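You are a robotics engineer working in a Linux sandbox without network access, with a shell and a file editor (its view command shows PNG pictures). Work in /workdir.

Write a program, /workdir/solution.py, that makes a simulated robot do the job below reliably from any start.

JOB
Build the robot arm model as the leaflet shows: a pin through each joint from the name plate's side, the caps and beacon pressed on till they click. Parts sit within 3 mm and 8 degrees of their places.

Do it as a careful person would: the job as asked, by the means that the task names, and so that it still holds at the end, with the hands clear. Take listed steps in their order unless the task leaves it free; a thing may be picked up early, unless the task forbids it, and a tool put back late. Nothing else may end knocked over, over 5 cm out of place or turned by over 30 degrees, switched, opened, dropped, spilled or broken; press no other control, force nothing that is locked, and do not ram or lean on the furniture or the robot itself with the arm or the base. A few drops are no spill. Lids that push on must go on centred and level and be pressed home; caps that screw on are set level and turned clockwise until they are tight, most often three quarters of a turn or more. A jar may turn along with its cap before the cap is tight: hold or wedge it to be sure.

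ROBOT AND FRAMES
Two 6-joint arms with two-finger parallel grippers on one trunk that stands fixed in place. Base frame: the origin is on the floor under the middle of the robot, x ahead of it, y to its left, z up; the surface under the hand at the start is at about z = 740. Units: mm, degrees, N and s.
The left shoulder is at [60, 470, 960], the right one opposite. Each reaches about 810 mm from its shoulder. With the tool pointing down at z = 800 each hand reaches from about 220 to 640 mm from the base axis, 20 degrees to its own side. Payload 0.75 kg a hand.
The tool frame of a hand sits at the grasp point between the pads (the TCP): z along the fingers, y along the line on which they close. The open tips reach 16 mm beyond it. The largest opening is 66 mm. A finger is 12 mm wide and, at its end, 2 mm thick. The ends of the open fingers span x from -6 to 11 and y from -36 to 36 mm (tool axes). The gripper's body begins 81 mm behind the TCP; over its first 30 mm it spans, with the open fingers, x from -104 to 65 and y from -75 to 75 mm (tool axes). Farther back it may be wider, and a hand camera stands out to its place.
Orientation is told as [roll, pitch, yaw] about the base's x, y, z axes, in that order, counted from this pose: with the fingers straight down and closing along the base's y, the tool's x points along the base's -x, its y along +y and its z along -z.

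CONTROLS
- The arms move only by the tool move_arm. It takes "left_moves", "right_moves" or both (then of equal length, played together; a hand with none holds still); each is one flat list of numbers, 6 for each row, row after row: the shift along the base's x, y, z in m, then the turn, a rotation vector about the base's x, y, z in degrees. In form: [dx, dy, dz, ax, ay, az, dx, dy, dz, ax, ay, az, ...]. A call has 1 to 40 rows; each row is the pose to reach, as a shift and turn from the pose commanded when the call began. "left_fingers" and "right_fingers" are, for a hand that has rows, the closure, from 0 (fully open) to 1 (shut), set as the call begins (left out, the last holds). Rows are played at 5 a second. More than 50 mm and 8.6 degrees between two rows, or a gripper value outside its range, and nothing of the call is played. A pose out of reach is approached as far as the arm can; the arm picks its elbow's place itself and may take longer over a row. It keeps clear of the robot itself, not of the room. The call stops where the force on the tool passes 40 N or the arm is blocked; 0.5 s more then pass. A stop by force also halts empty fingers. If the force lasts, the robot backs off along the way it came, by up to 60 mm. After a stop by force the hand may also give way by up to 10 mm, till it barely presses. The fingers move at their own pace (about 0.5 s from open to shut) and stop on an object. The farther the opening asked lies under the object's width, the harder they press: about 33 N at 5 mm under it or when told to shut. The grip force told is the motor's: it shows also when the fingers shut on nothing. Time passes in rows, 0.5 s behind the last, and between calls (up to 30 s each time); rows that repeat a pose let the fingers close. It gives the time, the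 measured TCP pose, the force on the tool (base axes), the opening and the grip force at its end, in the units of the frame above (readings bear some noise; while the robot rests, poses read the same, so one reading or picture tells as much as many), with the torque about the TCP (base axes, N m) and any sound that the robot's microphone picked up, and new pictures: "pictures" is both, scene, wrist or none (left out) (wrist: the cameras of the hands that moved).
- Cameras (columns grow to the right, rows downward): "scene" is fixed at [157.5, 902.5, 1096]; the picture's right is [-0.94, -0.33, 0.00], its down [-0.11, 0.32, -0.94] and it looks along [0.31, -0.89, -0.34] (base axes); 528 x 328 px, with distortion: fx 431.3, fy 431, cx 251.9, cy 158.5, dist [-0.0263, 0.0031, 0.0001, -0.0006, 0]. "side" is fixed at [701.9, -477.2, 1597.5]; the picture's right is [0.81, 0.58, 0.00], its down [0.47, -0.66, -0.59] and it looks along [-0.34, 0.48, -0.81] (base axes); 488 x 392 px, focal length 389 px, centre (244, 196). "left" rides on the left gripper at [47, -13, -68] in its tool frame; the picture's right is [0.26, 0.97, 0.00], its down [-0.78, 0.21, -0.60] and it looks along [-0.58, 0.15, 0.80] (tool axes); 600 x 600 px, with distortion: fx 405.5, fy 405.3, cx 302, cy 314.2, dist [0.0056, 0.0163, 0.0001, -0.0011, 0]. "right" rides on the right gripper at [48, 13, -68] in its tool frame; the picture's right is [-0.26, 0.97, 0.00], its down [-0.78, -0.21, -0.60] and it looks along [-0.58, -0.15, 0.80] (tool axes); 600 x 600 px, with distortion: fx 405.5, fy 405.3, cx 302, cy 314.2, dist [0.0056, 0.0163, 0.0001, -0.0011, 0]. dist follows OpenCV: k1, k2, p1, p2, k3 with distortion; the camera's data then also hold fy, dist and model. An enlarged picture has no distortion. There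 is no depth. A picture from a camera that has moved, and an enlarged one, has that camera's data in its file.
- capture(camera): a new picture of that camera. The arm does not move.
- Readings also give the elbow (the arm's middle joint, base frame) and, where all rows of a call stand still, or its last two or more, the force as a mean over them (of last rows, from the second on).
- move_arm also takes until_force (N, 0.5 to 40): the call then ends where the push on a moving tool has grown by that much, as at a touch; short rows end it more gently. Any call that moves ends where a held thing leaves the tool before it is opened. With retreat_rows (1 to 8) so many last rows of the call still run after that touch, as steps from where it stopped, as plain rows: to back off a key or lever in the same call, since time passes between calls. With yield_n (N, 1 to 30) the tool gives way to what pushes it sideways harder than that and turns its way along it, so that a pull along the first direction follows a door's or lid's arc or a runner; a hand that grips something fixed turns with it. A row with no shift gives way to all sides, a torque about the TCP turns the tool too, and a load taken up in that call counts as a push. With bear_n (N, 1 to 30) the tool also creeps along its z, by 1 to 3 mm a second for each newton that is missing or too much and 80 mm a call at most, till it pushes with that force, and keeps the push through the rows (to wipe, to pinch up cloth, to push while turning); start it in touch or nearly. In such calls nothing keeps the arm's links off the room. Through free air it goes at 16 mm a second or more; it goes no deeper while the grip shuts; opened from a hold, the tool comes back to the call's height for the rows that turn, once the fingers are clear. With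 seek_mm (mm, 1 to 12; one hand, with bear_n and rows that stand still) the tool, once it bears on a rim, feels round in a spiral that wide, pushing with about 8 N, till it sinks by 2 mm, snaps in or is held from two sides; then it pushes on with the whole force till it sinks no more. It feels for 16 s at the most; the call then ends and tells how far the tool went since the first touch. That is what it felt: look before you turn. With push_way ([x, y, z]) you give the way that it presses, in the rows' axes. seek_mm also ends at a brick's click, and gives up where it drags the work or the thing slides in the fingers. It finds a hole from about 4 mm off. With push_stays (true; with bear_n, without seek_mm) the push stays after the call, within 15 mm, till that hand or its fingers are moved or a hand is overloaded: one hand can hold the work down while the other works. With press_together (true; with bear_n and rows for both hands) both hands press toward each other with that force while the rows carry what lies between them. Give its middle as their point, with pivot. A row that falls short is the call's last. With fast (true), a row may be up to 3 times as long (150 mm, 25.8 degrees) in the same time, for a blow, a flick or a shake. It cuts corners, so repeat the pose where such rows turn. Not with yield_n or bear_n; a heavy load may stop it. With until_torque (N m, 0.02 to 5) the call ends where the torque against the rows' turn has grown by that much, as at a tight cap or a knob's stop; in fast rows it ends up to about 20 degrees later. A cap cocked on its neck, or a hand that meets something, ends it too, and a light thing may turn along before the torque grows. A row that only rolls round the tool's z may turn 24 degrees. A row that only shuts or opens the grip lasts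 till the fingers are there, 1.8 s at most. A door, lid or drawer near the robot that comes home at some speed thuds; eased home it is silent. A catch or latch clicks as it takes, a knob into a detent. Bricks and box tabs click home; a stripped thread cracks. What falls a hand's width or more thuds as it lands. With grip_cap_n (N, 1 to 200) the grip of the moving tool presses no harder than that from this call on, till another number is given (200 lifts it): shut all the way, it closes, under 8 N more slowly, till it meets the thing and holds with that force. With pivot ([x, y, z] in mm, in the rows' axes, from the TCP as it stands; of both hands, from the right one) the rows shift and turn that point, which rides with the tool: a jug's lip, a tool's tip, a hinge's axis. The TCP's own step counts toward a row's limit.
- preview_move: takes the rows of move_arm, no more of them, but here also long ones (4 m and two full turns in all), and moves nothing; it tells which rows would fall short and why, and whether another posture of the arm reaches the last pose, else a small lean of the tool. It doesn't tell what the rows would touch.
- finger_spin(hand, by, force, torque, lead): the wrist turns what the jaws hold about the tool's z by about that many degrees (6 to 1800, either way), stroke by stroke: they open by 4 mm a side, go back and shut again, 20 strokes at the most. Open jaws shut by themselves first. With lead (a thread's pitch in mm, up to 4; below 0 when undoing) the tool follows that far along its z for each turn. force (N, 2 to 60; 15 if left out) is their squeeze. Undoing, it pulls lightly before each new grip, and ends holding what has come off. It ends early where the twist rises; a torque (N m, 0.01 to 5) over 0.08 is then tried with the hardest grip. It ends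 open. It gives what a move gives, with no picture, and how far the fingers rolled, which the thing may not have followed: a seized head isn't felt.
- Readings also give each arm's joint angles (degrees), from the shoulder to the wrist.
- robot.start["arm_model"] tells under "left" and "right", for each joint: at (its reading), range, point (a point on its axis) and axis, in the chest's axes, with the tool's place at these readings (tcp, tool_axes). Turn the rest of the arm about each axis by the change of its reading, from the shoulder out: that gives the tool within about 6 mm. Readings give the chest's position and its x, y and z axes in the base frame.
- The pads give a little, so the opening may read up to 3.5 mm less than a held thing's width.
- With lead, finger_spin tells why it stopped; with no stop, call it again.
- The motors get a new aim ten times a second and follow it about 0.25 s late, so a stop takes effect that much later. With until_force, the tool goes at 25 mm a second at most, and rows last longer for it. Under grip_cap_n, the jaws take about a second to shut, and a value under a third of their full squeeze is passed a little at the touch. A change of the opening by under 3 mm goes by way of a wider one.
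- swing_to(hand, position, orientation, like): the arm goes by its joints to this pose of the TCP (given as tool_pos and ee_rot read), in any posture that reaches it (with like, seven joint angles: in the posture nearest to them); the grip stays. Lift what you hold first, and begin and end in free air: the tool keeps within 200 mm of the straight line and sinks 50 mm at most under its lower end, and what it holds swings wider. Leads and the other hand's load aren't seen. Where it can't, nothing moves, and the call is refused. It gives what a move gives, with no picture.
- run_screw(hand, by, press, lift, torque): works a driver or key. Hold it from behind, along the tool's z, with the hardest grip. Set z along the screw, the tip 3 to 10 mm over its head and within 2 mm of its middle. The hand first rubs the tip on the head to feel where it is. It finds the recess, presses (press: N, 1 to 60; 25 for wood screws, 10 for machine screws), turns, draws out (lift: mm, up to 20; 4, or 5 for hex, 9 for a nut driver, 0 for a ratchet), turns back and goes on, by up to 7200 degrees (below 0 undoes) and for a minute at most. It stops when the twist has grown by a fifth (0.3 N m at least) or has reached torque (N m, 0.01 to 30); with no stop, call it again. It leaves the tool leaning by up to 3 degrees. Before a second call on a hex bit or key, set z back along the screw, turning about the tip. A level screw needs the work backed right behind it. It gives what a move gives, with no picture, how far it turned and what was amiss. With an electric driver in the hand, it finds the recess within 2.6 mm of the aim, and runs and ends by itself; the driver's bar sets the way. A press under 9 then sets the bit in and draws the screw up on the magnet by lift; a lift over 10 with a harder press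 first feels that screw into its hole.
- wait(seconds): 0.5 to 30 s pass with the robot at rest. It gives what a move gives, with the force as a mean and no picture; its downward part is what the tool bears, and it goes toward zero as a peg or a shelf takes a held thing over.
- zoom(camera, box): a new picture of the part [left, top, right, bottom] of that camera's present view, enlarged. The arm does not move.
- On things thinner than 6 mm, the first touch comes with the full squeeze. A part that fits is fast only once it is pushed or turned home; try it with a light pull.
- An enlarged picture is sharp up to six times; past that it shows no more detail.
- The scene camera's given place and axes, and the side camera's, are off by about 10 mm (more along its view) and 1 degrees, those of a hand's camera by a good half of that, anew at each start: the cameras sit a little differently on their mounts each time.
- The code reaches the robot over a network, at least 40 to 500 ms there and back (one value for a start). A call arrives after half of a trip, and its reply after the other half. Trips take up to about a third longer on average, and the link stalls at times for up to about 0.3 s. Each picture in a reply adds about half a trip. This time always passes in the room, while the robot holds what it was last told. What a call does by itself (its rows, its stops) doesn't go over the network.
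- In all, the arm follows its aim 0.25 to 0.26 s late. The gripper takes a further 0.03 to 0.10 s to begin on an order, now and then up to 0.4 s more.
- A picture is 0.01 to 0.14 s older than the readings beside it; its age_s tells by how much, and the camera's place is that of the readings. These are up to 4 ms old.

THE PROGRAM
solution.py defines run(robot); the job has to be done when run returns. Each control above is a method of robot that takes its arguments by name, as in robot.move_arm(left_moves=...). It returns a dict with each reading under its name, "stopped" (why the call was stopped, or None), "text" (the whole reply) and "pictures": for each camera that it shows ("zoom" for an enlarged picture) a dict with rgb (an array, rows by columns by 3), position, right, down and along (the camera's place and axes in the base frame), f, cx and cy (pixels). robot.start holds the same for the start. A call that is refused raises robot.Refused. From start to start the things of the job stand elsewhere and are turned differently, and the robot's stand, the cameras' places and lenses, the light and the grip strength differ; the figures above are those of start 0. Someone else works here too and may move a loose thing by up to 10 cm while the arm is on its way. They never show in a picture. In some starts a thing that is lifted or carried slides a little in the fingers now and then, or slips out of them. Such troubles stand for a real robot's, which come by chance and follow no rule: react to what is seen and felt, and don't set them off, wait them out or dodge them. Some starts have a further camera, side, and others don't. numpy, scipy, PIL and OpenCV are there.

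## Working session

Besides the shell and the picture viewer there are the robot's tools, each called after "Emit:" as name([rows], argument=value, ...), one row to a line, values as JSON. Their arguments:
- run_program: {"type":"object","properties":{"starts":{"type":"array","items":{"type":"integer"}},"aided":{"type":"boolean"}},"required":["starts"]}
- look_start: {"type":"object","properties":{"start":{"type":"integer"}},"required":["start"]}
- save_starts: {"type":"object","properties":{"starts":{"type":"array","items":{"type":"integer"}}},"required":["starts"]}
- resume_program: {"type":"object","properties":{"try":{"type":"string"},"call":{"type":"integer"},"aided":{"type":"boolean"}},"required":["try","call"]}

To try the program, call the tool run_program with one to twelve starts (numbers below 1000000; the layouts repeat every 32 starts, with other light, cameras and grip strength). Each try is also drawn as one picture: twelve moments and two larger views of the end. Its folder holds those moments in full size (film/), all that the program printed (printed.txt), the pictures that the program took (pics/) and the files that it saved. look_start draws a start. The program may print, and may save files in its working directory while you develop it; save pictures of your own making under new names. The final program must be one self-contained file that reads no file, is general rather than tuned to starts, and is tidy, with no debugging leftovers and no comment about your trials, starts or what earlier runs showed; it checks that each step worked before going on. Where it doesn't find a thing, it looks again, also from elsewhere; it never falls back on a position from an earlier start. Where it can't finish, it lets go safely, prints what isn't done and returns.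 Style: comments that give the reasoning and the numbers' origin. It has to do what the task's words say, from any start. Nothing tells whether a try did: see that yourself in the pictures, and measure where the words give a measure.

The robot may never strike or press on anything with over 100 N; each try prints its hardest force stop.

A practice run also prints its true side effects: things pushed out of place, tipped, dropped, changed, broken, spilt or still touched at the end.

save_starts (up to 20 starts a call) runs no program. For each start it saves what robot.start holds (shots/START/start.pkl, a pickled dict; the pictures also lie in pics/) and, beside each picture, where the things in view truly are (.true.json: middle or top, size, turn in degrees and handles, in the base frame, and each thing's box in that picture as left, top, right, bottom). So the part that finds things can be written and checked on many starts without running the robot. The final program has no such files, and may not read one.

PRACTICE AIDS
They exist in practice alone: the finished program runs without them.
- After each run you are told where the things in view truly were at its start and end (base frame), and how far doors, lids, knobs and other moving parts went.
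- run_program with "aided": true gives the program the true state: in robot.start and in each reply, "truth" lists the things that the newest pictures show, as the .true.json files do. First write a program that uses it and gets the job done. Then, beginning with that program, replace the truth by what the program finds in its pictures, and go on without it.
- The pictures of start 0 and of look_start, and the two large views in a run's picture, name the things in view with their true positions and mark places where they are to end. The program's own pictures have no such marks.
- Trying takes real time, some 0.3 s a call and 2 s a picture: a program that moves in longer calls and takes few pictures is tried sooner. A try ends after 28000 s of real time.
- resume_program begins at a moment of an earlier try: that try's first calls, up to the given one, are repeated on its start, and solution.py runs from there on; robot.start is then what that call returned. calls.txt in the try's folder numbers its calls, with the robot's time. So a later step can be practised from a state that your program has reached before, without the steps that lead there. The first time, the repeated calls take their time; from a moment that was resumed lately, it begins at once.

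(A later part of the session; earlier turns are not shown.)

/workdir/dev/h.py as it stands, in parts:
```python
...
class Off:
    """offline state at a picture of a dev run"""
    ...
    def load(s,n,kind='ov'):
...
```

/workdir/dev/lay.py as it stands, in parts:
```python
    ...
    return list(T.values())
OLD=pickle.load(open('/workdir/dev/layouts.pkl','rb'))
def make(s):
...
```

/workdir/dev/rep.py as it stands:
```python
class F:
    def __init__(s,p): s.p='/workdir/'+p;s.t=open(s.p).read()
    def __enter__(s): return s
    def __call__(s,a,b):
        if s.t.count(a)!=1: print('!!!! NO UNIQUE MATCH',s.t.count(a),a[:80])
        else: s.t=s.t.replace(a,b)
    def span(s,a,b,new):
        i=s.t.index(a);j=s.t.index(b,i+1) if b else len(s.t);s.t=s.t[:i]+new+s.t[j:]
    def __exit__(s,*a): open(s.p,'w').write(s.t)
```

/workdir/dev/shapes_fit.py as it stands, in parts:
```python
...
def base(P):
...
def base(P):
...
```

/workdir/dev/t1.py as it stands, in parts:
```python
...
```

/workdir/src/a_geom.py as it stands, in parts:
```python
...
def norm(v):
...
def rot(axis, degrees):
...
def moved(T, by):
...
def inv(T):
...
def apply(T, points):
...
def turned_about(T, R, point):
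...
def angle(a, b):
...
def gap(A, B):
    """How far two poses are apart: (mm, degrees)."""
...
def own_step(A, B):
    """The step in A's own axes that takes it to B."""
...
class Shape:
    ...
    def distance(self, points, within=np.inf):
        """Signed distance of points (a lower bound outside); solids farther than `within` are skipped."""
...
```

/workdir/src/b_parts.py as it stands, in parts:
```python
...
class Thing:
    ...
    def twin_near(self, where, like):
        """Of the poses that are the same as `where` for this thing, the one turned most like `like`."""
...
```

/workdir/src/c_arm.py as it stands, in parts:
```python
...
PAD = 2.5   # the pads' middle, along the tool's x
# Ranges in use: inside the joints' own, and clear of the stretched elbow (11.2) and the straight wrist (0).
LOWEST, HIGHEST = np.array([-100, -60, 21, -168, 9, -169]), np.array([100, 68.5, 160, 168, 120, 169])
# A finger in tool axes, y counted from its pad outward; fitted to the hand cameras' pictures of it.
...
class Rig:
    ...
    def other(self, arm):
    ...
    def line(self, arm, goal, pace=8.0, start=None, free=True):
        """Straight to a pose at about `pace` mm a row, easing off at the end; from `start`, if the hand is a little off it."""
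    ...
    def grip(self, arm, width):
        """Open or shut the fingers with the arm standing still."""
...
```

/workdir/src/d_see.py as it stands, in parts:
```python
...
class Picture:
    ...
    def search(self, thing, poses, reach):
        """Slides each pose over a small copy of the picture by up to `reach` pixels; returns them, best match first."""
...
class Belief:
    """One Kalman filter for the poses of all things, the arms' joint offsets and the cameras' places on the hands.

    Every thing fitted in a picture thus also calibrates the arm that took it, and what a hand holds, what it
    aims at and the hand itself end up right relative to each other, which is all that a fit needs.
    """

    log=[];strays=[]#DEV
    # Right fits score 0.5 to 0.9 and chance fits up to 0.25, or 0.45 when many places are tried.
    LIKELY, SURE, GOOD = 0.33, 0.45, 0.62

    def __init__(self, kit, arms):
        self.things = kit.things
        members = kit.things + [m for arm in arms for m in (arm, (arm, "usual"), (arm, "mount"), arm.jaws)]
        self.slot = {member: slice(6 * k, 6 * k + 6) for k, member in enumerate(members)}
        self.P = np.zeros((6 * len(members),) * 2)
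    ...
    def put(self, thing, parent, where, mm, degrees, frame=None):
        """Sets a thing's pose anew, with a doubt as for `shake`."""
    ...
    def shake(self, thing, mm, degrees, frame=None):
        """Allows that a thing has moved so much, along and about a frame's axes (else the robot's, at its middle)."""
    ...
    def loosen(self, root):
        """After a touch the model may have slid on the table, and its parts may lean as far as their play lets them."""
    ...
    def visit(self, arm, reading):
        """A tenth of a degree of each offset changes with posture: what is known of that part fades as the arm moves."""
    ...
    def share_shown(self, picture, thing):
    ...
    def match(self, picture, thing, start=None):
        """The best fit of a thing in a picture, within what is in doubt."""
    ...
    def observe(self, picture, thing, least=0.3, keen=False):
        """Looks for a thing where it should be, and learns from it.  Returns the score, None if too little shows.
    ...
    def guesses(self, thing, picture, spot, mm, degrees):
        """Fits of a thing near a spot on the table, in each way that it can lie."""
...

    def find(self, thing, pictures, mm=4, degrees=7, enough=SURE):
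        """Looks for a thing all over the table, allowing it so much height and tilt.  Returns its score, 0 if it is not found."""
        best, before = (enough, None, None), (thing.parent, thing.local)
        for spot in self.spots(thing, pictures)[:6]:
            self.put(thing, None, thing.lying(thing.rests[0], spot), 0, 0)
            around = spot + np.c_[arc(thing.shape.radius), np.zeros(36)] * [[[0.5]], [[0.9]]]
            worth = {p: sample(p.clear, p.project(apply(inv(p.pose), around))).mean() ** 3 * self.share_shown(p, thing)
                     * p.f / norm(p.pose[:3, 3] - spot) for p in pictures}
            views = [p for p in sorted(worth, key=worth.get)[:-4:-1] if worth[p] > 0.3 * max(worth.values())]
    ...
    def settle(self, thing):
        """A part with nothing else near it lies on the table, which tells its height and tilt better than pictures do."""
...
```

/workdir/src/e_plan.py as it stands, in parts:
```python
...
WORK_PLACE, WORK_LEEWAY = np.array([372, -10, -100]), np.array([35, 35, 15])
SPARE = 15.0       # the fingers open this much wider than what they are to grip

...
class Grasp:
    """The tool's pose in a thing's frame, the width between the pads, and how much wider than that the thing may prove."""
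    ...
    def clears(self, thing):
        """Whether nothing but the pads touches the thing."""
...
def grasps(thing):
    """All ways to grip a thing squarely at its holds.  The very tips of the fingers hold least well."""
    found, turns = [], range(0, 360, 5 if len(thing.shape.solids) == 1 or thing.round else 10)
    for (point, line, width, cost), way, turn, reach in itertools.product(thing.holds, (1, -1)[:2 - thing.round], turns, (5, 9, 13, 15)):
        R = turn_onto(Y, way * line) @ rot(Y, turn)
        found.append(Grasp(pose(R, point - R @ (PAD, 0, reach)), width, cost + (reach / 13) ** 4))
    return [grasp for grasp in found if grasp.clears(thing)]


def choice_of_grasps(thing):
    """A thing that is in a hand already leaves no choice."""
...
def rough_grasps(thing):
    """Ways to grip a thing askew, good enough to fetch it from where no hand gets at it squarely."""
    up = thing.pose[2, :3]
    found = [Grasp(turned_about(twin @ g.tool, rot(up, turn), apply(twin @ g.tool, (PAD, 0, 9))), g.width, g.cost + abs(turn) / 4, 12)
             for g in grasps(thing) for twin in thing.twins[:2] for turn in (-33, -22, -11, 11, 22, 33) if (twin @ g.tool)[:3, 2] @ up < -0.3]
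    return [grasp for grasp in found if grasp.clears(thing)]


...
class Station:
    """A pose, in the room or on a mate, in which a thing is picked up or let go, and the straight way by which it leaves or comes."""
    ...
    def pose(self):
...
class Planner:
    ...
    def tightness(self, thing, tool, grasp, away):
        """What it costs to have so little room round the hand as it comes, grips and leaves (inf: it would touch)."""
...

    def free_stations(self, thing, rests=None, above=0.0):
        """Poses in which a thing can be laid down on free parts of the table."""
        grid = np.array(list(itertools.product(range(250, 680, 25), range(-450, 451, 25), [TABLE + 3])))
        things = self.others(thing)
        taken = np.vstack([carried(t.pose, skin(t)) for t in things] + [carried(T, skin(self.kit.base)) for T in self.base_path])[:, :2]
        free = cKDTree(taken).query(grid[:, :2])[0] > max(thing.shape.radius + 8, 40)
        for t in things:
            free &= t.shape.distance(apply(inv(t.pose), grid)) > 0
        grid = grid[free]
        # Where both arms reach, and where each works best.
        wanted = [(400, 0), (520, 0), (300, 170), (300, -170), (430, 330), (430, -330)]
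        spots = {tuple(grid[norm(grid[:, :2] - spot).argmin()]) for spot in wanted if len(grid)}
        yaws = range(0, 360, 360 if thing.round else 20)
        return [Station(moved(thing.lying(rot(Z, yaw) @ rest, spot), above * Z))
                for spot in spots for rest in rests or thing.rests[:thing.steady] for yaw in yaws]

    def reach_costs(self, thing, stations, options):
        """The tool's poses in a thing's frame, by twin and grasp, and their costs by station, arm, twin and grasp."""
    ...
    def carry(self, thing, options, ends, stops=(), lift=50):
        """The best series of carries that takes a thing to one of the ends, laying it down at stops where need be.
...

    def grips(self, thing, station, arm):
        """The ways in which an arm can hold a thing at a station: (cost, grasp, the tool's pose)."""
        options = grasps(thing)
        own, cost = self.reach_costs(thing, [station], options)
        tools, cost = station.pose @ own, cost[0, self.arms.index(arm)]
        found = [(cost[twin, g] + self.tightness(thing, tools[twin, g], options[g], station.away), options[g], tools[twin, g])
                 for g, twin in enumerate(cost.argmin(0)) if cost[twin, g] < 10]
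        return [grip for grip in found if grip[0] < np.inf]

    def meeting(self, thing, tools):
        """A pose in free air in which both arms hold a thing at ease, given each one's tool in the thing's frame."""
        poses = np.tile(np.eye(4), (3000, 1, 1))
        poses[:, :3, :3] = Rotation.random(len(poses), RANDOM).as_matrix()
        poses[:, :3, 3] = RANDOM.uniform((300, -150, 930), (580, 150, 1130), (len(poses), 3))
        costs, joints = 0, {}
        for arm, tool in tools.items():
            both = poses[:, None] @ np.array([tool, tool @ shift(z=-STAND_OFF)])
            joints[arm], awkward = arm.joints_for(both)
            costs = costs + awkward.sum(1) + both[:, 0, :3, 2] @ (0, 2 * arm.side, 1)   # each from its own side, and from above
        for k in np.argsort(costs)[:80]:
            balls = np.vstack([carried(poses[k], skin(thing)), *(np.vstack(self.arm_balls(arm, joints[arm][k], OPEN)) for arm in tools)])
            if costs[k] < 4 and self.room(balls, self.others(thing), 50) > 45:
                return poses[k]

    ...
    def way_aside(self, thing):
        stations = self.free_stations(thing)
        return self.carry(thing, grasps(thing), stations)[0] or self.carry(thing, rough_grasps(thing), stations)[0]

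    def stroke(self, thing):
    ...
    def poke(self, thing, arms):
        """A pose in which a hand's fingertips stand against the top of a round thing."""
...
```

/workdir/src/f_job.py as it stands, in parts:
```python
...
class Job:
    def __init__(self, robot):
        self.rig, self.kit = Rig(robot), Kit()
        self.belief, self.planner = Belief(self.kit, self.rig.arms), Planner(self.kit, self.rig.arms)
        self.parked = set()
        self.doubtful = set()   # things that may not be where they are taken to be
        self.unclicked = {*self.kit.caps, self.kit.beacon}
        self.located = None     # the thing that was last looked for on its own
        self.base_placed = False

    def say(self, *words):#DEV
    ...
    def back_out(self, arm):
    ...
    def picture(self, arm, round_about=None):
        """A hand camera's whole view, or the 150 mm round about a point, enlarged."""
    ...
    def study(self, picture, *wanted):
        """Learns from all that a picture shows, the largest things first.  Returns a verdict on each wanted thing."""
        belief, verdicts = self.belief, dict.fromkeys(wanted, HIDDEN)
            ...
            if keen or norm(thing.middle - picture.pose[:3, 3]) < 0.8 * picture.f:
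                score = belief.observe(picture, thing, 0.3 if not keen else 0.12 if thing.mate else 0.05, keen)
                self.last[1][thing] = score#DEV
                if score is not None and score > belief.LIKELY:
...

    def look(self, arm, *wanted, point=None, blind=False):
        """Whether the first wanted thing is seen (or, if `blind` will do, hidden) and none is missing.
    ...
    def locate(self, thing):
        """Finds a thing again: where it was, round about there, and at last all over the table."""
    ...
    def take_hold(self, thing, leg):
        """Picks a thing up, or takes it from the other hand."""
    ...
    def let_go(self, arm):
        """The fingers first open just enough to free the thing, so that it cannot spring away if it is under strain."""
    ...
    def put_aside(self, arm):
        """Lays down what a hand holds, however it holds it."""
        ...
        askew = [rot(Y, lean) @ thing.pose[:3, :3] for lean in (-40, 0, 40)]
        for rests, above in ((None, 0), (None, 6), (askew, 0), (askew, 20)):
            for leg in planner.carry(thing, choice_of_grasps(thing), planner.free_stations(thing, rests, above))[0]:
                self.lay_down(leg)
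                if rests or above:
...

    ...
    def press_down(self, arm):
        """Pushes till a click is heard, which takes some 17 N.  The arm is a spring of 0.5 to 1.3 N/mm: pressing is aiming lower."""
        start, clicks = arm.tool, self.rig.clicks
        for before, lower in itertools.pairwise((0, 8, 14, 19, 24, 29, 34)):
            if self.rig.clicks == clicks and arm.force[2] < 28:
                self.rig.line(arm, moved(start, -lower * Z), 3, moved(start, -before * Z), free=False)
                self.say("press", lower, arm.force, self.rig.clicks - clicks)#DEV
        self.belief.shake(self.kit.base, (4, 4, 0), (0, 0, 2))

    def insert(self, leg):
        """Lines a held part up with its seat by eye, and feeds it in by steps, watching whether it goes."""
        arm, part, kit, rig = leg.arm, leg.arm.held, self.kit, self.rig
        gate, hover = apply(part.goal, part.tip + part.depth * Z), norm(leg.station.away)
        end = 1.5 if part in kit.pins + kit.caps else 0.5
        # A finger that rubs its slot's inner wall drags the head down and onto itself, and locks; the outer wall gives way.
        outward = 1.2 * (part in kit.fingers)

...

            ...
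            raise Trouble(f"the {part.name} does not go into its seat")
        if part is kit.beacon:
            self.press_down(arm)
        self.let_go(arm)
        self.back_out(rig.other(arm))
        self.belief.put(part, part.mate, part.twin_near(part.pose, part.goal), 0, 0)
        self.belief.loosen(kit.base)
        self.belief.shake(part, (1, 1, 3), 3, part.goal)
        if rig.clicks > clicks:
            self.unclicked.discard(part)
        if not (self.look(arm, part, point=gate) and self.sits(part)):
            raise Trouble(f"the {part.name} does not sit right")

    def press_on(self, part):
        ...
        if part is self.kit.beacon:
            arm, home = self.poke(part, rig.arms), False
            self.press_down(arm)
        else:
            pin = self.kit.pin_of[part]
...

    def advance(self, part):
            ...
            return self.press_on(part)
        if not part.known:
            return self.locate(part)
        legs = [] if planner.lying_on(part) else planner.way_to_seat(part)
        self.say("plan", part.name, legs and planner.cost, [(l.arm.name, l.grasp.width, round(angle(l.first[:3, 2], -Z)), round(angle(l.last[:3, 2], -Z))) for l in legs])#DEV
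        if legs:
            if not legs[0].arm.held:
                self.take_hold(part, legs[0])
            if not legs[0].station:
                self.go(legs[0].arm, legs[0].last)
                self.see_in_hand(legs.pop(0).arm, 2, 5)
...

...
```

```bash
cd /workdir && cat > /tmp/e1.py <<'EOF'
import sys; sys.path.insert(0,'/workdir/dev')
from rep import F
with F('src/f_job.py') as r:
    r('''        """Pushes till a click is heard, which takes some 17 N.  The arm is a spring of 0.5 to 1.3 N/mm: pressing is aiming lower."""
        start, clicks = arm.tool, self.rig.clicks
        for before, lower in itertools.pairwise((0, 8, 14, 19, 24, 29, 34)):
            if self.rig.clicks == clicks and arm.force[2] < 28:
                self.rig.line(arm, moved(start, -lower * Z), 3, moved(start, -before * Z), free=False)
                self.say("press", lower, arm.force, self.rig.clicks - clicks)#DEV
        self.belief.shake(self.kit.base, (4, 4, 0), (0, 0, 2))
''','''        """Pushes till a click is heard, which takes some 17 N.  The arm is a spring of 0.5 to 1.3 N/mm: pressing is aiming lower."""
        aim, clicks = arm.tool, self.rig.clicks
        for lower in (8, 6, 5, 5, 5, 5):
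            if self.rig.clicks == clicks and arm.force[2] < 28:
                start, aim = aim, moved(aim, -lower * Z)
                self.rig.line(arm, aim, 3, start, free=False)
                self.say("press", lower, arm.force, self.rig.clicks - clicks)#DEV
        self.rig.line(arm, arm.tool, 3, aim, free=False)
        self.say("eased", arm.force)#DEV
        self.belief.shake(self.kit.base, (4, 4, 0), (0, 0, 2))
''')
    r('''        end = 1.5 if part in kit.pins + kit.caps else 0.5
''','''        end = 1.5 if part in (*kit.pins, *kit.caps, kit.beacon) else 0.5
''')
    r('''        if part is kit.beacon:
            self.press_down(arm)
        self.let_go(arm)
        self.back_out(rig.other(arm))
        self.belief.put(part, part.mate, part.twin_near(part.pose, part.goal), 0, 0)
        self.belief.loosen(kit.base)
        self.belief.shake(part, (1, 1, 3), 3, part.goal)
        if rig.clicks > clicks:
            self.unclicked.discard(part)
''','''        if part is kit.beacon and rig.clicks == clicks:
            self.press_down(arm)
        if rig.clicks > clicks:
            self.unclicked.discard(part)
        self.belief.put(part, part.mate, part.twin_near(part.pose, part.goal), 0, 0)
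        arm.held = None
        self.let_go(arm)
        self.back_out(rig.other(arm))
        self.belief.loosen(kit.base)
        self.belief.shake(part, (1, 1, 3), 3, part.goal)
''')
EOF
python /tmp/e1.py; grep -n -E "beacon|press|TROUBLE|STUCK| at " runs/039_start35/log.txt | grep -v "   look" | awk '$1' | tail -32 | cut -c1-170; grep -v "   look" runs/039_start23/log.txt | awk '$1>=570 && $1<=640' | cut -c1-150
```

```text
463:642 1548s at [-3.6 -0.4  9. ] [-2.4 -1.  -0. ] [-0.5 -3.4  6.3]
464:642 1548s STUCK
467:645 1552s at [-0.7 -0.1 23.2] [-3.6 -4.8 -0. ] [ 0.   0.2 -3.9]
470:648 1557s stray beacon 36 [ 0.8  0.9 -1.4  6.9  3.5 -1.6]
471:648 1557s at [ 0.2  0.7 13.6] [6.4 3.5 0. ] [ 2.3  9.5 -4.5]
474:651 1565s at [-5.   1.2  8.5] [-1.2 -0.1 -0. ] [-3.  -8.4  6.2]
475:651 1565s STUCK
478:654 1570s at [-0.2  0.4 22.5] [-0.4 -0.7 -0. ] [ 2.9  7.7 -4. ]
481:657 1574s at [ 0.1  0.1 13.6] [-0.7 -0.3 -0. ] [0.7 1.8 2.1]
486:660 1583s at [-0.2 -1.8  1.2] [-1.3 -0.6 -0. ] [-0.1 -0.2  3.2]
487:661 1587s press 8 [-3.2 -9.6  8.8] 0
488:662 1589s press 14 [ -3.7 -12.   11.9] 0
489:663 1592s press 19 [-2.8 -9.8 13.6] 0
490:664 1594s press 24 [-4.2 -9.7 17. ] 1
491:667 1597s TROUBLE the right arm was stopped: stopped in row 2 (right hand): the force on the tool passed its limit at 40 N (the readings are from after the stop); the
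492:667 1597s CHECKPOINT beacon shaken cpu 178
516:684 1649s CHECKPOINT beacon cpu 184
517:684 1649s plan beacon [2.6] [('left', 20, 40, 40)]
520:692 1686s grip beacon [0.1 0.4 0.2 0.1 0.3 0.1] 18.7
524:697 1698s at [ 6.2  4.6 22.4] [-2.3 -0.5 -0. ] [-2.   2.8  2.1]
527:700 1702s at [-0.2  0.5 13.8] [1.4 0.1 0. ] [-0.5  0.6  2.4]
530:703 1710s at [3.6 4.8 9.1] [ 1.6 -0.4  0. ] [-3.5  6.7 12.3]
531:703 1710s STUCK
534:706 1714s at [ 0.9  1.2 21.4] [ 1.2 -0.2  0. ] [ 2.9 -4.5 -5.5]
537:709 1718s at [ 0.3  0.3 13.3] [1.2 0.2 0. ] [-1.8  3.4  3.6]
540:712 1726s at [0.4 0.2 1.4] [-0.  0. -0.] [-2.8  4.6  3.9]
541:713 1730s press 8 [-3.9  9.1 11.2] 1
544:718 1738s sits beacon [ 0.  -0.1  0.2 -0.5 -0.2 -0. ]
552:730 1783s at [-2.   0.8 19.3] [ 1.5 -0.1 -0.4] [-0.9 -2.2  2.2]
555:733 1787s at [-0.2  0.3 14.3] [ 0.1 -0.  -0.4] [ 1.4  6.  -3.8]
558:736 1795s at [-0.1  0.2  0.3] [ 0.1  0.  -0. ] [ 0.3 -2.3  4.4]
583:752 1838s sits beacon [ 0.1  0.1 -0.3  0.9 -0.   0. ]
573 1136s sits inner finger [ 0.   0.2  1.1 -0.2  1.1 -0.6]
573 1136s CHECKPOINT outer finger cpu 135
573 1136s plan outer finger [4.0] [('left', 24, 41, 36)]
580 1151s grip outer finger [-0.5  0.1 -0.1 -0.1 -0.1  0.1] 22.9
585 1162s at [ 2.4 -2.  68.4] [ 0.3  0.4 -0.2] [-5.8  7.3 -1.6]
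588 1165s at [ 1.7  1.5 52. ] [-0.  -0.   0.2] [  9.  -12.    1.8]
591 1167s at [ 2.   0.8 53.4] [ 0.1 -0.1 -0. ] [  8.5 -11.7   1.3]
594 1174s at [ 1.8  1.5 41.2] [ 1.  -0.5 -0.4] [ 3.1 -2.8  2.8]
597 1181s at [-0.2  0.4 31.3] [0.7 0.  0. ] [-4.3  6.3  0.4]
600 1188s at [-0.5  0.5 20. ] [0.8 0.7 0.1] [-3.5  5.1  0.6]
603 1196s at [-0.9  0.4  3.9] [0.1 1.4 0.4] [-5.2  6.6 -0.4]
606 1200s at [-1.   0.4  1.4] [ 0.3  1.5 -0.4] [-0.4  0.   2.3]
611 1207s sits outer finger [ 0.   0.4  1.1 -0.2  0.2 -0.2]
611 1207s CHECKPOINT beacon cpu 145
611 1207s plan beacon [3.4] [('right', 20, 39, 40)]
618 1225s grip beacon [ 0.8  0.1  0.6  0.  -0.5 -0.1] 18.6
623 1240s stray beacon 30 [ 0.4 -1.1  0.5 -0.2 -6.7 -2.8]
623 1240s at [-0.2 -2.7 27.6] [ 1.  -1.4 -0. ] [-1.2 -5.6  2.2]
626 1243s at [-1.3 -0.3 15.2] [-0.8  1.6  0. ] [-0.3  2.2  1.9]
629 1251s at [ 0.3 -0.4  1.2] [-0.8  0.3  0. ] [-0.4 -0.4  2.7]
630 1254s press 8 [-4.8 -9.   8.2] 0
631 1256s press 14 [-4.2 -6.8 10.9] 0
632 1257s press 19 [-5.5 -9.6 15.2] 0
633 1259s press 24 [ -5.5 -12.5  18.9] 0
634 1261s press 29 [ -6.3 -13.7  20.3] 0
635 1263s press 34 [ -6.7 -13.5  22.1] 0
640 1269s stray base 44 [-3.5  0.  -0.1  0.   0.1 -0. ]
640 1269s stray beacon 32 [ 2.8  0.2  0.2  0.1  6.  -1.4]
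640 1269s sits beacon [-3.1 -0.2  0.4 -0.4  4.4  0. ]
640 1269s TROUBLE the beacon does not sit right
640 1269s CHECKPOINT beacon shaken cpu 154
640 1269s locate base
```

```bash
cd /workdir && cat > /tmp/e2.py <<'EOF'
import sys; sys.path.insert(0,'/workdir/dev')
from rep import F
with F('src/f_job.py') as r:
    r('''            arm, home = self.poke(part, rig.arms), False
            self.press_down(arm)
''','''            arm = self.poke(part, rig.arms)
            self.press_down(arm)
            self.belief.shake(part, (0.5, 0.5, 2), 1, part.goal)
            home = self.look(arm, part, part.mate) and part.short < 1   # a click that falls between two calls goes unheard
''')
    r('''                score = belief.observe(picture, thing, 0.3 if not keen else 0.12 if thing.mate else 0.05, keen)
''','''                if keen and len(thing.rests) > 1 and not thing.parent:
                    belief.reconsider(picture, thing)
                score = belief.observe(picture, thing, 0.3 if not keen else 0.12 if thing.mate else 0.05, keen)
''')
    r('''        for rests, above in ((None, 0), (None, 6), (askew, 0), (askew, 20)):
            for leg in planner.carry(thing, choice_of_grasps(thing), planner.free_stations(thing, rests, above))[0]:
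''','''        for apart, rests, above in ((APART, None, 0), (0, None, 0), (0, None, 6), (0, askew, 0), (0, askew, 20)):
            for leg in planner.carry(thing, choice_of_grasps(thing), planner.free_stations(thing, apart, rests, above))[0]:
''')
    r('''        if not part.known:
            return self.locate(part)
''','''        if not part.known:
            return self.locate(part)
        for later in () if part.parent in self.rig.arms else planner.walled_in(part):
            for leg in planner.way_aside(later) if later not in self.rescued else ():
                self.say("rescue", later.name)#DEV
                self.rescued.add(later)
                self.take_hold(later, leg)
                return self.put_aside(leg.arm)
''')
    r('''        self.located = None ''','''        self.rescued = set()    # parts that were taken out of the growing model's way
        self.located = None ''')
with F('src/d_see.py') as r:
    r('''    def find(self, thing, pictures, mm=4''','''    def reconsider(self, picture, thing):
        """From afar a part may look much the same with another side up; a close view tells."""
        self.visit(picture.arm, picture.reading)
        if self.share_shown(picture, thing) > 0.6:
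            before, first = (thing.local, self.P.copy()), self.match(picture, thing)
            rival = max(self.guesses(thing, picture, thing.middle, 4, 7), key=lambda f: f.score)
            thing.local, self.P = before
            self.rivals.append((thing.name, first.score, rival.score, gap(first.pose, thing.twin_near(rival.pose, first.pose))))#DEV
            if rival.score > max(first.score + 0.1, self.GOOD):
                self.strays.append(("RIVAL " + thing.name, round(100 * first.score), own_step(first.pose, rival.pose)))#DEV
                self.put(thing, None, picture.pose @ thing.twin_near(rival.pose, first.pose), 3, 4)
                self.settle(thing)

    def find(self, thing, pictures, mm=4''')
    r('log=[];strays=[]#DEV','log=[];strays=[];rivals=[]#DEV')
with F('src/e_plan.py') as r:
    r.span('''    """Ways to grip a thing askew''','''    return [grasp for grasp in found if grasp.clears(thing)]


def pinches''','''    """Ways to grip a thing askew or by its near side, good enough to fetch it from where no hand gets at it squarely."""
    up, found = thing.pose[2, :3], []
    for grasp, twin, turn, back in itertools.product(grasps(thing), thing.twins[:2], range(-33, 34, 11), (0, 7, 12)[:3 - thing.round]):
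        tool = turned_about(twin @ grasp.tool, rot(up, turn), apply(twin @ grasp.tool, (PAD, 0, 9)))
        way = tool[:3, 2]
        if way @ up < -0.3 and (way @ up > -0.8 if back else turn):
            found.append(Grasp(moved(tool, back * (way @ up * up - way)), grasp.width, grasp.cost + abs(turn) / 4 + back, 12))
''')
    r('''    def free_stations(self, thing, rests=None, above=0.0):
        """Poses in which a thing can be laid down on free parts of the table."""
''','''    def free_stations(self, thing, apart=0.0, rests=None, above=0.0):
        """Poses in which a thing can be laid down on free parts of the table, so far apart from the model."""
''')
    r('''        for t in things:
            free &= t.shape.distance(apply(inv(t.pose), grid)) > 0
''','''        free &= self.kit.base.shape.distance(apply(inv([self.kit.base.pose, *self.base_path][-1]), grid), 200) > apart
        for t in things:
            free &= t.shape.distance(apply(inv(t.pose), grid)) > 0
''')
    r('''        stations = self.free_stations(thing)
        return self.carry(thing, grasps(thing), stations)[0] or self.carry(thing, rough_grasps(thing), stations)[0]
''','''        stations = self.free_stations(thing, APART) or self.free_stations(thing)
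        return self.carry(thing, grasps(thing), stations)[0] or self.carry(thing, rough_grasps(thing), stations)[0]

    def walled_in(self, part):
        """The later parts that lie so near the model that no hand will get at them when their turn has come."""
        parts, found = self.kit.parts, []
        before = [(t.parent, t.local) for t in parts]
        for t in parts:
            if t.known and not t.parent and t is not part and norm(t.middle - self.kit.base.middle) < 220:
                found += [] if any(self.grips(t, Station(t.pose), arm) for arm in self.arms) else [t]
            t.parent, t.local = t.mate, t.seat
        for t, state in zip(parts, before):
            t.parent, t.local = state
        return found
''')
    r('''SPARE = 15.0 ''','''APART = 100.0      # a part that is put aside is left this far from the base, so that the hand's body gets by the model
SPARE = 15.0 ''')
EOF
python /tmp/e2.py; cat dev/rep.py; grep -n "def distance" -A16 src/a_geom.py; grep -n "def rough_grasps" -A16 src/e_plan.py
```

```text
class F:
    def __init__(s,p): s.p='/workdir/'+p;s.t=open(s.p).read()
    def __enter__(s): return s
    def __call__(s,a,b):
        if s.t.count(a)!=1: print('!!!! NO UNIQUE MATCH',s.t.count(a),a[:80])
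        else: s.t=s.t.replace(a,b)
    def span(s,a,b,new):
        i=s.t.index(a);j=s.t.index(b,i+1) if b else len(s.t);s.t=s.t[:i]+new+s.t[j:]
    def __exit__(s,*a): open(s.p,'w').write(s.t)
206:    def distance(self, points, within=np.inf):
207-        """Signed distance of points (a lower bound outside); solids farther than `within` are skipped."""
208-        out = np.full(len(points), float(min(within, 1e6)))
209-        for planes, (centre, radius) in zip(self.planes, self.balls):
210-            near = np.flatnonzero(((points - centre) ** 2).sum(1) < (radius + within) ** 2)
211-            if len(near):
212-                out[near] = np.minimum(out[near], (points[near] @ planes[:, :3].T + planes[:, 3]).max(1))
213-        return out
214-
215-    def hides(self, eye, points, grown=-0.03):
216-        """Which of the straight lines from the eye to the points pass through the shape."""
217-        rays = points - eye
218-        length2 = (rays ** 2).sum(1)
219-        hidden = np.zeros(len(points), bool)
220-        for planes, (centre, radius) in zip(self.planes, self.balls):
221-            share = np.clip(rays @ (centre - eye) / length2, 0, 1)
222-            near = np.flatnonzero(~hidden & (norm(eye + rays * share[:, None] - centre) < radius + 2 * max(grown, 0)))
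101:def rough_grasps(thing):
102-    """Ways to grip a thing askew or by its near side, good enough to fetch it from where no hand gets at it squarely."""
103-    up, found = thing.pose[2, :3], []
104-    for grasp, twin, turn, back in itertools.product(grasps(thing), thing.twins[:2], range(-33, 34, 11), (0, 7, 12)[:3 - thing.round]):
105-        tool = turned_about(twin @ grasp.tool, rot(up, turn), apply(twin @ grasp.tool, (PAD, 0, 9)))
106-        way = tool[:3, 2]
107-        if way @ up < -0.3 and (way @ up > -0.8 if back else turn):
108-            found.append(Grasp(moved(tool, back * (way @ up * up - way)), grasp.width, grasp.cost + abs(turn) / 4 + back, 12))
109-    return [grasp for grasp in found if grasp.clears(thing)]
110-
111-
112-def pinches(top, bottom):
113-    """Grasps along a pin's axis between two heights."""
114-    R = turn_onto(Y, Z)
115-    return [Grasp(pose(R @ rot(Z, turn), (0, 0, (top + bottom) / 2)) @ shift(-PAD - 1, 0, -reach), top - bottom + 2, reach / 5)
116-            for turn in (0, 180) for reach in (5, 11)]
117-
```

```bash
cd /workdir/dev && cat > t11.py <<'EOF'
from h import *
import re
short={'upparm':'upper arm','for':'forearm','grihea':'gripper head','shocap':'shoulder cap','elbcap':'elbow cap','wricap':'wrist cap'}
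for run in sorted(glob.glob(f'/workdir/runs/{sys.argv[1]}_start*')):
    o=Off(run.split('/')[-1]);out=[]
    for l in open(run+'/log.txt'):
        m=re.search(r'\*('+'|'.join(short)+'):',l)
        if '   look' in l and m and int(l.split()[0]) in o.ns:
            n=int(l.split()[0]);S=pickle.load(open(f'{run}/ov/{n}.pkl','rb'));name=short[m[1]]
            if S['things'][name][0] is not None: continue
            p=o.load(n);t=o.N[name];o.B.rivals.clear();t0=time.time();o.B.reconsider(p,t)
            for _,a,b,g in o.B.rivals:
                if b>a+0.02 and (g[1]>30 or b>a+0.1): out.append(f'{n}:{m[1]}:{a:.2f}/{b:.2f}/{g[0]:.0f},{g[1]:.0f}')
            out.append('.' if o.B.rivals else '-')
    print(run[-11:],' '.join(out),flush=True)
EOF
(python t11.py 036 > /tmp/a.txt 2>&1 &) ; python t11.py 039; sleep 20; cat /tmp/a.txt
```

```text
039_start23 . - . . . .
039_start24 . . . . . . . . .
039_start25 . . . . . . - . .
039_start26 . . .
039_start27 . . . . 435:grihea:0.57/0.80/6,179 . 437:grihea:0.48/0.82/7,179 . 567:grihea:0.06/0.76/11,140 . . .
039_start28 . . . . . . . . . . .
039_start29 . . . - - . . . .
039_start30 - - . .
039_start31 
039_start35 . . . . . . . . .
039_start36 . . . . . . . . .
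039_start51 - - . . . . . . .
036_start11 . . . . . .
036_start12 . . . . . . . . . . . .
036_start13 - - . . . . . . . .
036_start14 - - - . . . . . . .
036_start15 . . . . - . . . - . . .
036_start16 . . . . . . . . . . . .
036_start17 . . . . . . . . .
036_start18 . . . - - . . . .
036_start19 . - . . . . . . .
036_start20 . . . . . . . . . . . .
036_start21 
036_start22 . . . . . .
```

```bash
cd /workdir/dev && cat > t12.py <<'EOF'
from h import *
if sys.argv[1]=='039':
  for run,n,name in (('039_start26',117,'cube'),('039_start26',152,'cube'),('039_start31',143,'shoulder'),('036_start21',195,'upper arm')):
    o=Off(run);o.load(n,'ck');t=o.N[name];t0=time.time();legs=o.pl.way_aside(t)
    print(run,name,t.middle,[(l.arm.name,l.grasp.cost,l.grasp.width,angle(l.first[:3,2],-Z),l.station.pose[:3,3]) for l in legs],time.time()-t0)
for run in sorted(glob.glob(f'/workdir/runs/{sys.argv[1]}_start*')):
    o=Off(run.split('/')[-1])
    for n in sorted(int(f.split('/')[-1][:-4]) for f in glob.glob(run+'/ck/*.pkl')):
        o.load(n,'ck')
        if o.S['placed']:
            t0=time.time();w=o.pl.walled_in(o.kit.ring);print(run[-11:],n,[(t.name,bool(o.pl.way_aside(t))) for t in w],round(time.time()-t0,1));break
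EOF
(python t12.py 036 > /tmp/a.txt 2>&1 &) ; python t12.py 039; cat /tmp/a.txt
```

```text
039_start26 cube [604.38  34.86 750.18] [] 30.55021333694458
039_start26 cube [603.95  34.93 750.09] [] 21.96298909187317
039_start31 shoulder [660.31 -11.85 769.4 ] [('right', 10.75, 34, 60.03141025796435, array([539.,   0., 740.]))] 8.754713773727417
036_start21 upper arm [633.55 103.25 747.39] [] 8.553497314453125
039_start23 63 [] 2.5
039_start24 94 [] 2.6
039_start25 67 [] 0.3
039_start26 82 [] 1.5
039_start27 65 [] 0.0
039_start28 80 [] 2.7
039_start29 99 [] 2.9
039_start30 81 [('counterweight', True)] 2.7
039_start31 82 [] 0.5
039_start35 66 [] 1.4
039_start36 82 [('beacon', True)] 5.7
039_start51 72 [] 0.0
036_start11 69 [] 1.7
036_start12 87 [] 7.2
036_start13 67 [] 1.4
036_start14 81 [] 0.0
036_start15 72 [] 0.3
036_start16 78 [] 0.5
036_start17 96 [] 3.8
036_start18 80 [('beacon', True)] 4.4
036_start19 65 [] 0.0
036_start20 106 [] 0.3
036_start21 69 [] 1.1
036_start22 63 [] 0.0
```

```bash
cd /workdir/dev && timeout 500 python t10.py 2>&1 | head -20; grep -v "   look" ../runs/039_start26/log.txt | awk '$1>=80 && $1<=175' | cut -c1-140 | head -40
```

```text
039_start26 [604.4  34.9 750.2]
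   68.5 0 left 676 0 inf -33 57 [ -43.   60.   68.  104.   15. -113.]
   68.5 0 right 0 0
   69.7 0 left 759 0 inf -33 57 [ -43.   60.   68.  104.   15. -113.]
   69.7 0 right 13 8 11.030906677246094 33 51 [ 44.  70.  43. -14.  17.  16.]
   68.5 6 left 778 0 inf -33 57 [ -43.   59.   71.  108.   16. -118.]
   68.5 6 right 26 18 11.024585723876953 33 51 [ 44.  68.  46. -15.  15.  17.]
   69.7 6 left 844 0 inf -33 57 [ -43.   59.   71.  108.   16. -118.]
   69.7 6 right 62 52 7.600764751434326 22 52 [ 47.  70.  44. -42.  21.  53.]
039_start26 [603.9  34.9 750.1]
   68.5 0 left 674 0 inf -33 57 [ -43.   60.   68.  103.   16. -112.]
   68.5 0 right 0 0
   69.7 0 left 754 0 inf -33 57 [ -43.   60.   68.  103.   16. -112.]
   69.7 0 right 13 8 11.117731094360352 33 51 [ 44.  69.  44. -13.  16.  15.]
   68.5 6 left 775 0 inf -33 57 [ -44.   59.   71.  108.   16. -117.]
   68.5 6 right 22 15 10.337888717651367 33 49 [44. 68. 44. -9. 19. 11.]
   69.7 6 left 845 0 inf -33 57 [ -44.   59.   71.  108.   16. -117.]
   69.7 6 right 57 46 7.600375175476074 22 52 [ 47.  69.  45. -42.  20.  53.]
039_start31 [660.3 -11.9 769.4]
   68.5 0 left 0 0
82 185s CHECKPOINT ring cpu 32
82 185s plan ring [4.4] [('left', 58, 40, 40)]
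89 206s grip ring [-0.4 -1.3 -0.6  0.3 -0.1 -0.2] 56.9
94 219s at [-2.7 -2.5 44.9] [-0.1  0.2  0. ] [-1.8  2.1  1.9]
97 223s at [-0.3 -0.3 30.7] [ 0.1  0.2 -0. ] [-5.   4.3  2. ]
100 230s at [ 0.2  0.1 18.3] [ 0.1 -0.2 -0. ] [-3.5  2.6  1.5]
103 238s at [-0.2  0.7  6.2] [ 0.4 -0.1 -0. ] [-2.5  2.   2.7]
106 243s at [-0.7 -0.4 -0.2] [0.1 0.  0. ] [-2.7  0.9  2.2]
111 252s sits ring [-0.6 -0.3 -0.3 -0.   0.  -0. ]
111 252s CHECKPOINT cube cpu 36
111 252s plan cube [] []
111 252s locate cube
117 271s CHECKPOINT cube cpu 37
117 271s plan cube [] []
117 271s TROUBLE no hand gets at the cube
117 271s CHECKPOINT cube shaken cpu 47
117 271s CHECKPOINT cube cpu 47
117 271s locate cube
122 294s CHECKPOINT cube cpu 48
122 294s plan cube [] []
122 294s TROUBLE no hand gets at the cube
122 294s CHECKPOINT cube shaken cpu 59
122 294s CHECKPOINT cube cpu 59
122 294s locate cube
127 318s CHECKPOINT cube cpu 60
127 318s plan cube [] []
127 318s TROUBLE no hand gets at the cube
127 318s CHECKPOINT cube shaken cpu 70
127 318s CHECKPOINT cube cpu 70
127 318s locate cube
132 341s CHECKPOINT cube cpu 71
132 341s plan cube [] []
132 341s TROUBLE no hand gets at the cube
132 341s CHECKPOINT cube shaken cpu 82
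132 341s CHECKPOINT cube cpu 82
132 341s locate cube
137 364s CHECKPOINT cube cpu 82
137 364s plan cube [] []
137 364s TROUBLE no hand gets at the cube
137 364s CHECKPOINT cube shaken cpu 92
```

```bash
cd /workdir && python - <<'EOF'
import pickle,glob
s=pickle.load(open(glob.glob('shots/*/start.pkl')[0],'rb'))
print([j['range'] for j in s['arm_model']['right']['joints']] if 'joints' in s['arm_model']['right'] else s['arm_model']['right'])
EOF
cat > /tmp/e3.py <<'EOF'
import sys; sys.path.insert(0,'/workdir/dev')
from rep import F
with F('src/e_plan.py') as r:
    r.span('''    def grips(self, thing, station, arm):''','''    def meeting(''','''    def grips(self, thing, station, arm, options=None):
        """The ways in which an arm can hold a thing at a station, easiest first: (cost, grasp, the tool's pose)."""
        options, most = (grasps(thing), 10) if options is None else (options, np.inf)
        own, cost = self.reach_costs(thing, [station], options)
        tools, cost, found = station.pose @ own, cost[0, self.arms.index(arm)], set()
        for twin, g in sorted(map(tuple, np.argwhere(cost < most)), key=cost.item):
            if g not in found and (tight := self.tightness(thing, tools[twin, g], options[g], station.away)) < np.inf:
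                found.add(g)
                yield cost[twin, g] + tight, options[g], tools[twin, g]

    def pickings(self, thing, count, options=None):
        """So many of the grasps by which each arm can pick a thing up."""
        return [grip[1] for arm in self.arms for grip in itertools.islice(self.grips(thing, Station(thing.pose), arm, options), count)]

''')
    r('''self.carry(thing, rough_grasps(thing), stations)[0]''','''self.carry(thing, self.pickings(thing, 40, rough_grasps(thing)), stations)[0]''')
    r('''                found += [] if any(self.grips(t, Station(t.pose), arm) for arm in self.arms) else [t]
''','''                found += [] if self.pickings(t, 1) else [t]
''')
with F('src/c_arm.py') as r:
    r('np.array([100, 68.5, 160','np.array([100, 69.3, 160')
EOF
python /tmp/e3.py; cd dev; (python t12.py 036 > /tmp/a.txt 2>&1 &) ; python t12.py 039; cat /tmp/a.txt; cat p10.py
```

```text
{'at': [50.82, 10.84, 0.0, 75.28, -0.04, 94.55, 50.7], 'range': [[-175.0, 175.0], [-104.0, 70.0], [0.0, 0.0], [2.0, 178.0], [-175.0, 175.0], [-105.0, 126.0], [-175.0, 175.0]], 'point': [[60.0, -470.0, -48.1], [60.0, -470.0, 0.0], [60.0, -470.0, 0.0], [132.6, -380.9, 283.4], [258.7, -226.3, 297.0], [321.7, -148.9, 303.7], [321.0, -149.9, 199.0]], 'axis': [[0.0, 0.0, 1.0], [-0.7751, 0.6318, 0.0], [0.0, 0.0, 0.0], [-0.7751, 0.6318, 0.0], [0.6303, 0.7734, 0.0677], [-0.7751, 0.6318, -0.0006], [-0.0069, -0.0095, -0.9999]], 'slides': [False, False, False, False, False, False, False], 'tcp': [320.4, -150.8, 104.0], 'tool_axes': [[-1.0, -0.0012, 0.0061], [-0.0013, 1.0, -0.0095], [-0.0061, -0.0095, -0.9999]]}
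039_start26 cube [604.38  34.86 750.18] [('right', 14.27252197051924, 22, 52.00696656258342, array([250. , 175. , 739.9]))] 16.307812690734863
039_start26 cube [603.95  34.93 750.09] [('right', 14.27252197051924, 22, 52.04474307390146, array([250. , 175. , 739.9]))] 12.716436386108398
039_start31 shoulder [660.31 -11.85 769.4 ] [('right', 10.75, 34, 60.03141025796437, array([538.16,  -4.79, 740.  ]))] 8.032217741012573
036_start21 upper arm [633.55 103.25 747.39] [] 4.7221338748931885
039_start23 63 [] 1.2
039_start24 94 [] 1.5
039_start25 67 [] 0.1
039_start26 82 [] 0.6
039_start27 65 [] 0.0
039_start28 80 [] 0.7
039_start29 99 [] 2.0
039_start30 81 [('counterweight', True)] 8.5
039_start31 82 [] 0.9
039_start35 66 [] 3.3
039_start36 82 [] 7.2
039_start51 72 [] 0.0
036_start11 69 [] 1.1
036_start12 87 [] 2.8
036_start13 67 [] 0.2
036_start14 81 [] 0.0
036_start15 72 [] 0.1
036_start16 78 [] 0.2
036_start17 96 [] 1.4
036_start18 80 [] 1.3
036_start19 65 [] 0.0
036_start20 106 [] 0.3
036_start21 69 [] 0.4
036_start22 63 [] 0.0
from lay import *
from multiprocessing import Pool
kit=Kit();arms=[Arm('left'),Arm('right')];pl=Planner(kit,arms);W=pickle.load(open('ways.pkl','rb'))
sn=lambda t:''.join(w[:3] for w in t.name.split())
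def ev(s):
    setup(kit,s);t0=time.process_time();path,bl=W[s];o=f'{s}'
    for b in kit.parts:
        if b.name in bl:
            pl.base_path=path[::3];legs=pl.way_aside(b);pl.base_path=[]
            if legs: b.local=legs[-1].station.pose
            else: o+=f' BLOCK {b.name}';b.local=None
    kit.base.local=path[-1]
    for t in kit.parts:
        if t.known and (len(sys.argv)<3 or sn(t) in sys.argv[2]):
          for k in range(3):
            for b in pl.lying_on(t):
                legs=pl.way_aside(b);o+=f' OFF{sn(b)}{len(legs)}';b.local=legs[-1].station.pose if legs else None
            legs=pl.way_to_seat(t);c=min(pl.cost)
            if c>6 or len(legs)>1: o+=f" {sn(t)}:{''.join(l.arm.name[0]+'>'*(l.station is None) for l in legs)}{c:.0f}"
            if legs or t.parent: break
            legs=pl.way_aside(t)
            if not legs: o+='!!';break
            t.local=legs[-1].station.pose
        t.parent,t.local=t.mate,t.seat
    print(o,f'{time.process_time()-t0:.0f}s',flush=True)
if __name__=='__main__':
  for t in kit.parts: grasps(t)
  print('grasps',time.process_time())
  with Pool(2) as p: p.map(ev,eval(sys.argv[1]),1)
```

```bash
cd /workdir && cat > /tmp/e4.py <<'EOF'
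import sys; sys.path.insert(0,'/workdir/dev')
from rep import F
with F('src/f_job.py') as r:
    r("for later in () if part.parent in self.rig.arms else planner.walled_in(part):","for later in () if part.parent else planner.walled_in(part):")
EOF
python /tmp/e4.py; cd dev; time timeout 560 python p10.py "range(32)"
```

```text
grasps 7.768708253
0 upparm:l>r6 grihea:ll9 25s
1 upparm:l>r6 30s
2 upparm:l>r7 22s
3 upparm:l>r8 for:ll6 32s
4 sho:ll5 upparm:l>r6 cou:inf!! 33s
5 OFFgrihea1 upparm:r>l7 28s
7 sho:ll6 upparm:inf upparm:l>r5 52s
6 upparm:inf upparm:l>r5 74s
8 upparm:l>r6 for:ll8 grihea:ll8 29s
9 upparm:l>r6 26s
10 sho:ll9 upparm:l>r6 for:ll6 29s
11 upparm:l>r6 21s
13 upparm:l>r6 25s
14 sho:inf upparm:l>r6 for:l7 grihea:ll8 30s
12 upparm:l>r5 for:l>r5 bea:l9 75s
15 upparm:l>r6 for:inf for:l>r6 24s
16 sho:ll6 upparm:l>r6 for:ll7 OFFgrihea1 28s
17 OFFfor1 upparm:l>r6 for:l>r6 30s
18 upparm:l>r6 26s
19 cub:inf sho:rr3 upparm:l>r5 grihea:inf 42s
20 sho:l7 upparm:inf upparm:l>r6 34s
21 sho:rr11 upparm:inf!! 28s
22 sho:rr10 upparm:l>r5 for:l>r5 32s
23 sho:ll4 upparm:l>r5 24s
24 upparm:l>r11 22s
25 upparm:l>r6 for:rr4 grihea:l8 29s
26 cub:inf sho:inf upparm:l>r6 47s
27 sho:ll6 upparm:l>r6 grihea:l>r4 30s
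29 sho:ll4 upparm:inf upparm:l>r6 61s
28 upparm:l>r5 grihea:inf!! innfin:l7 outfin:lr19 64s
real	9m20.009s
user	0m7.707s
sys	0m0.090s
```

```bash
cd /workdir && dev/go - 0 9 1900 && df -h . | tail -1 && du -sh runs
```

```text
RESUME = None; MAXSHAKE = 9; MAXCALL = 1900
2389 lines
attr? belief LIKELY
attr? belief strays
attr? self GOOD
attr? self rivals
attr? self SURE
attr? self strays
attr? self trial
attr? belief SURE
attr? self LIKELY
unused __getattr__
/dev/vda        252G  9.3G   72G  12% /
7.6G	runs
```

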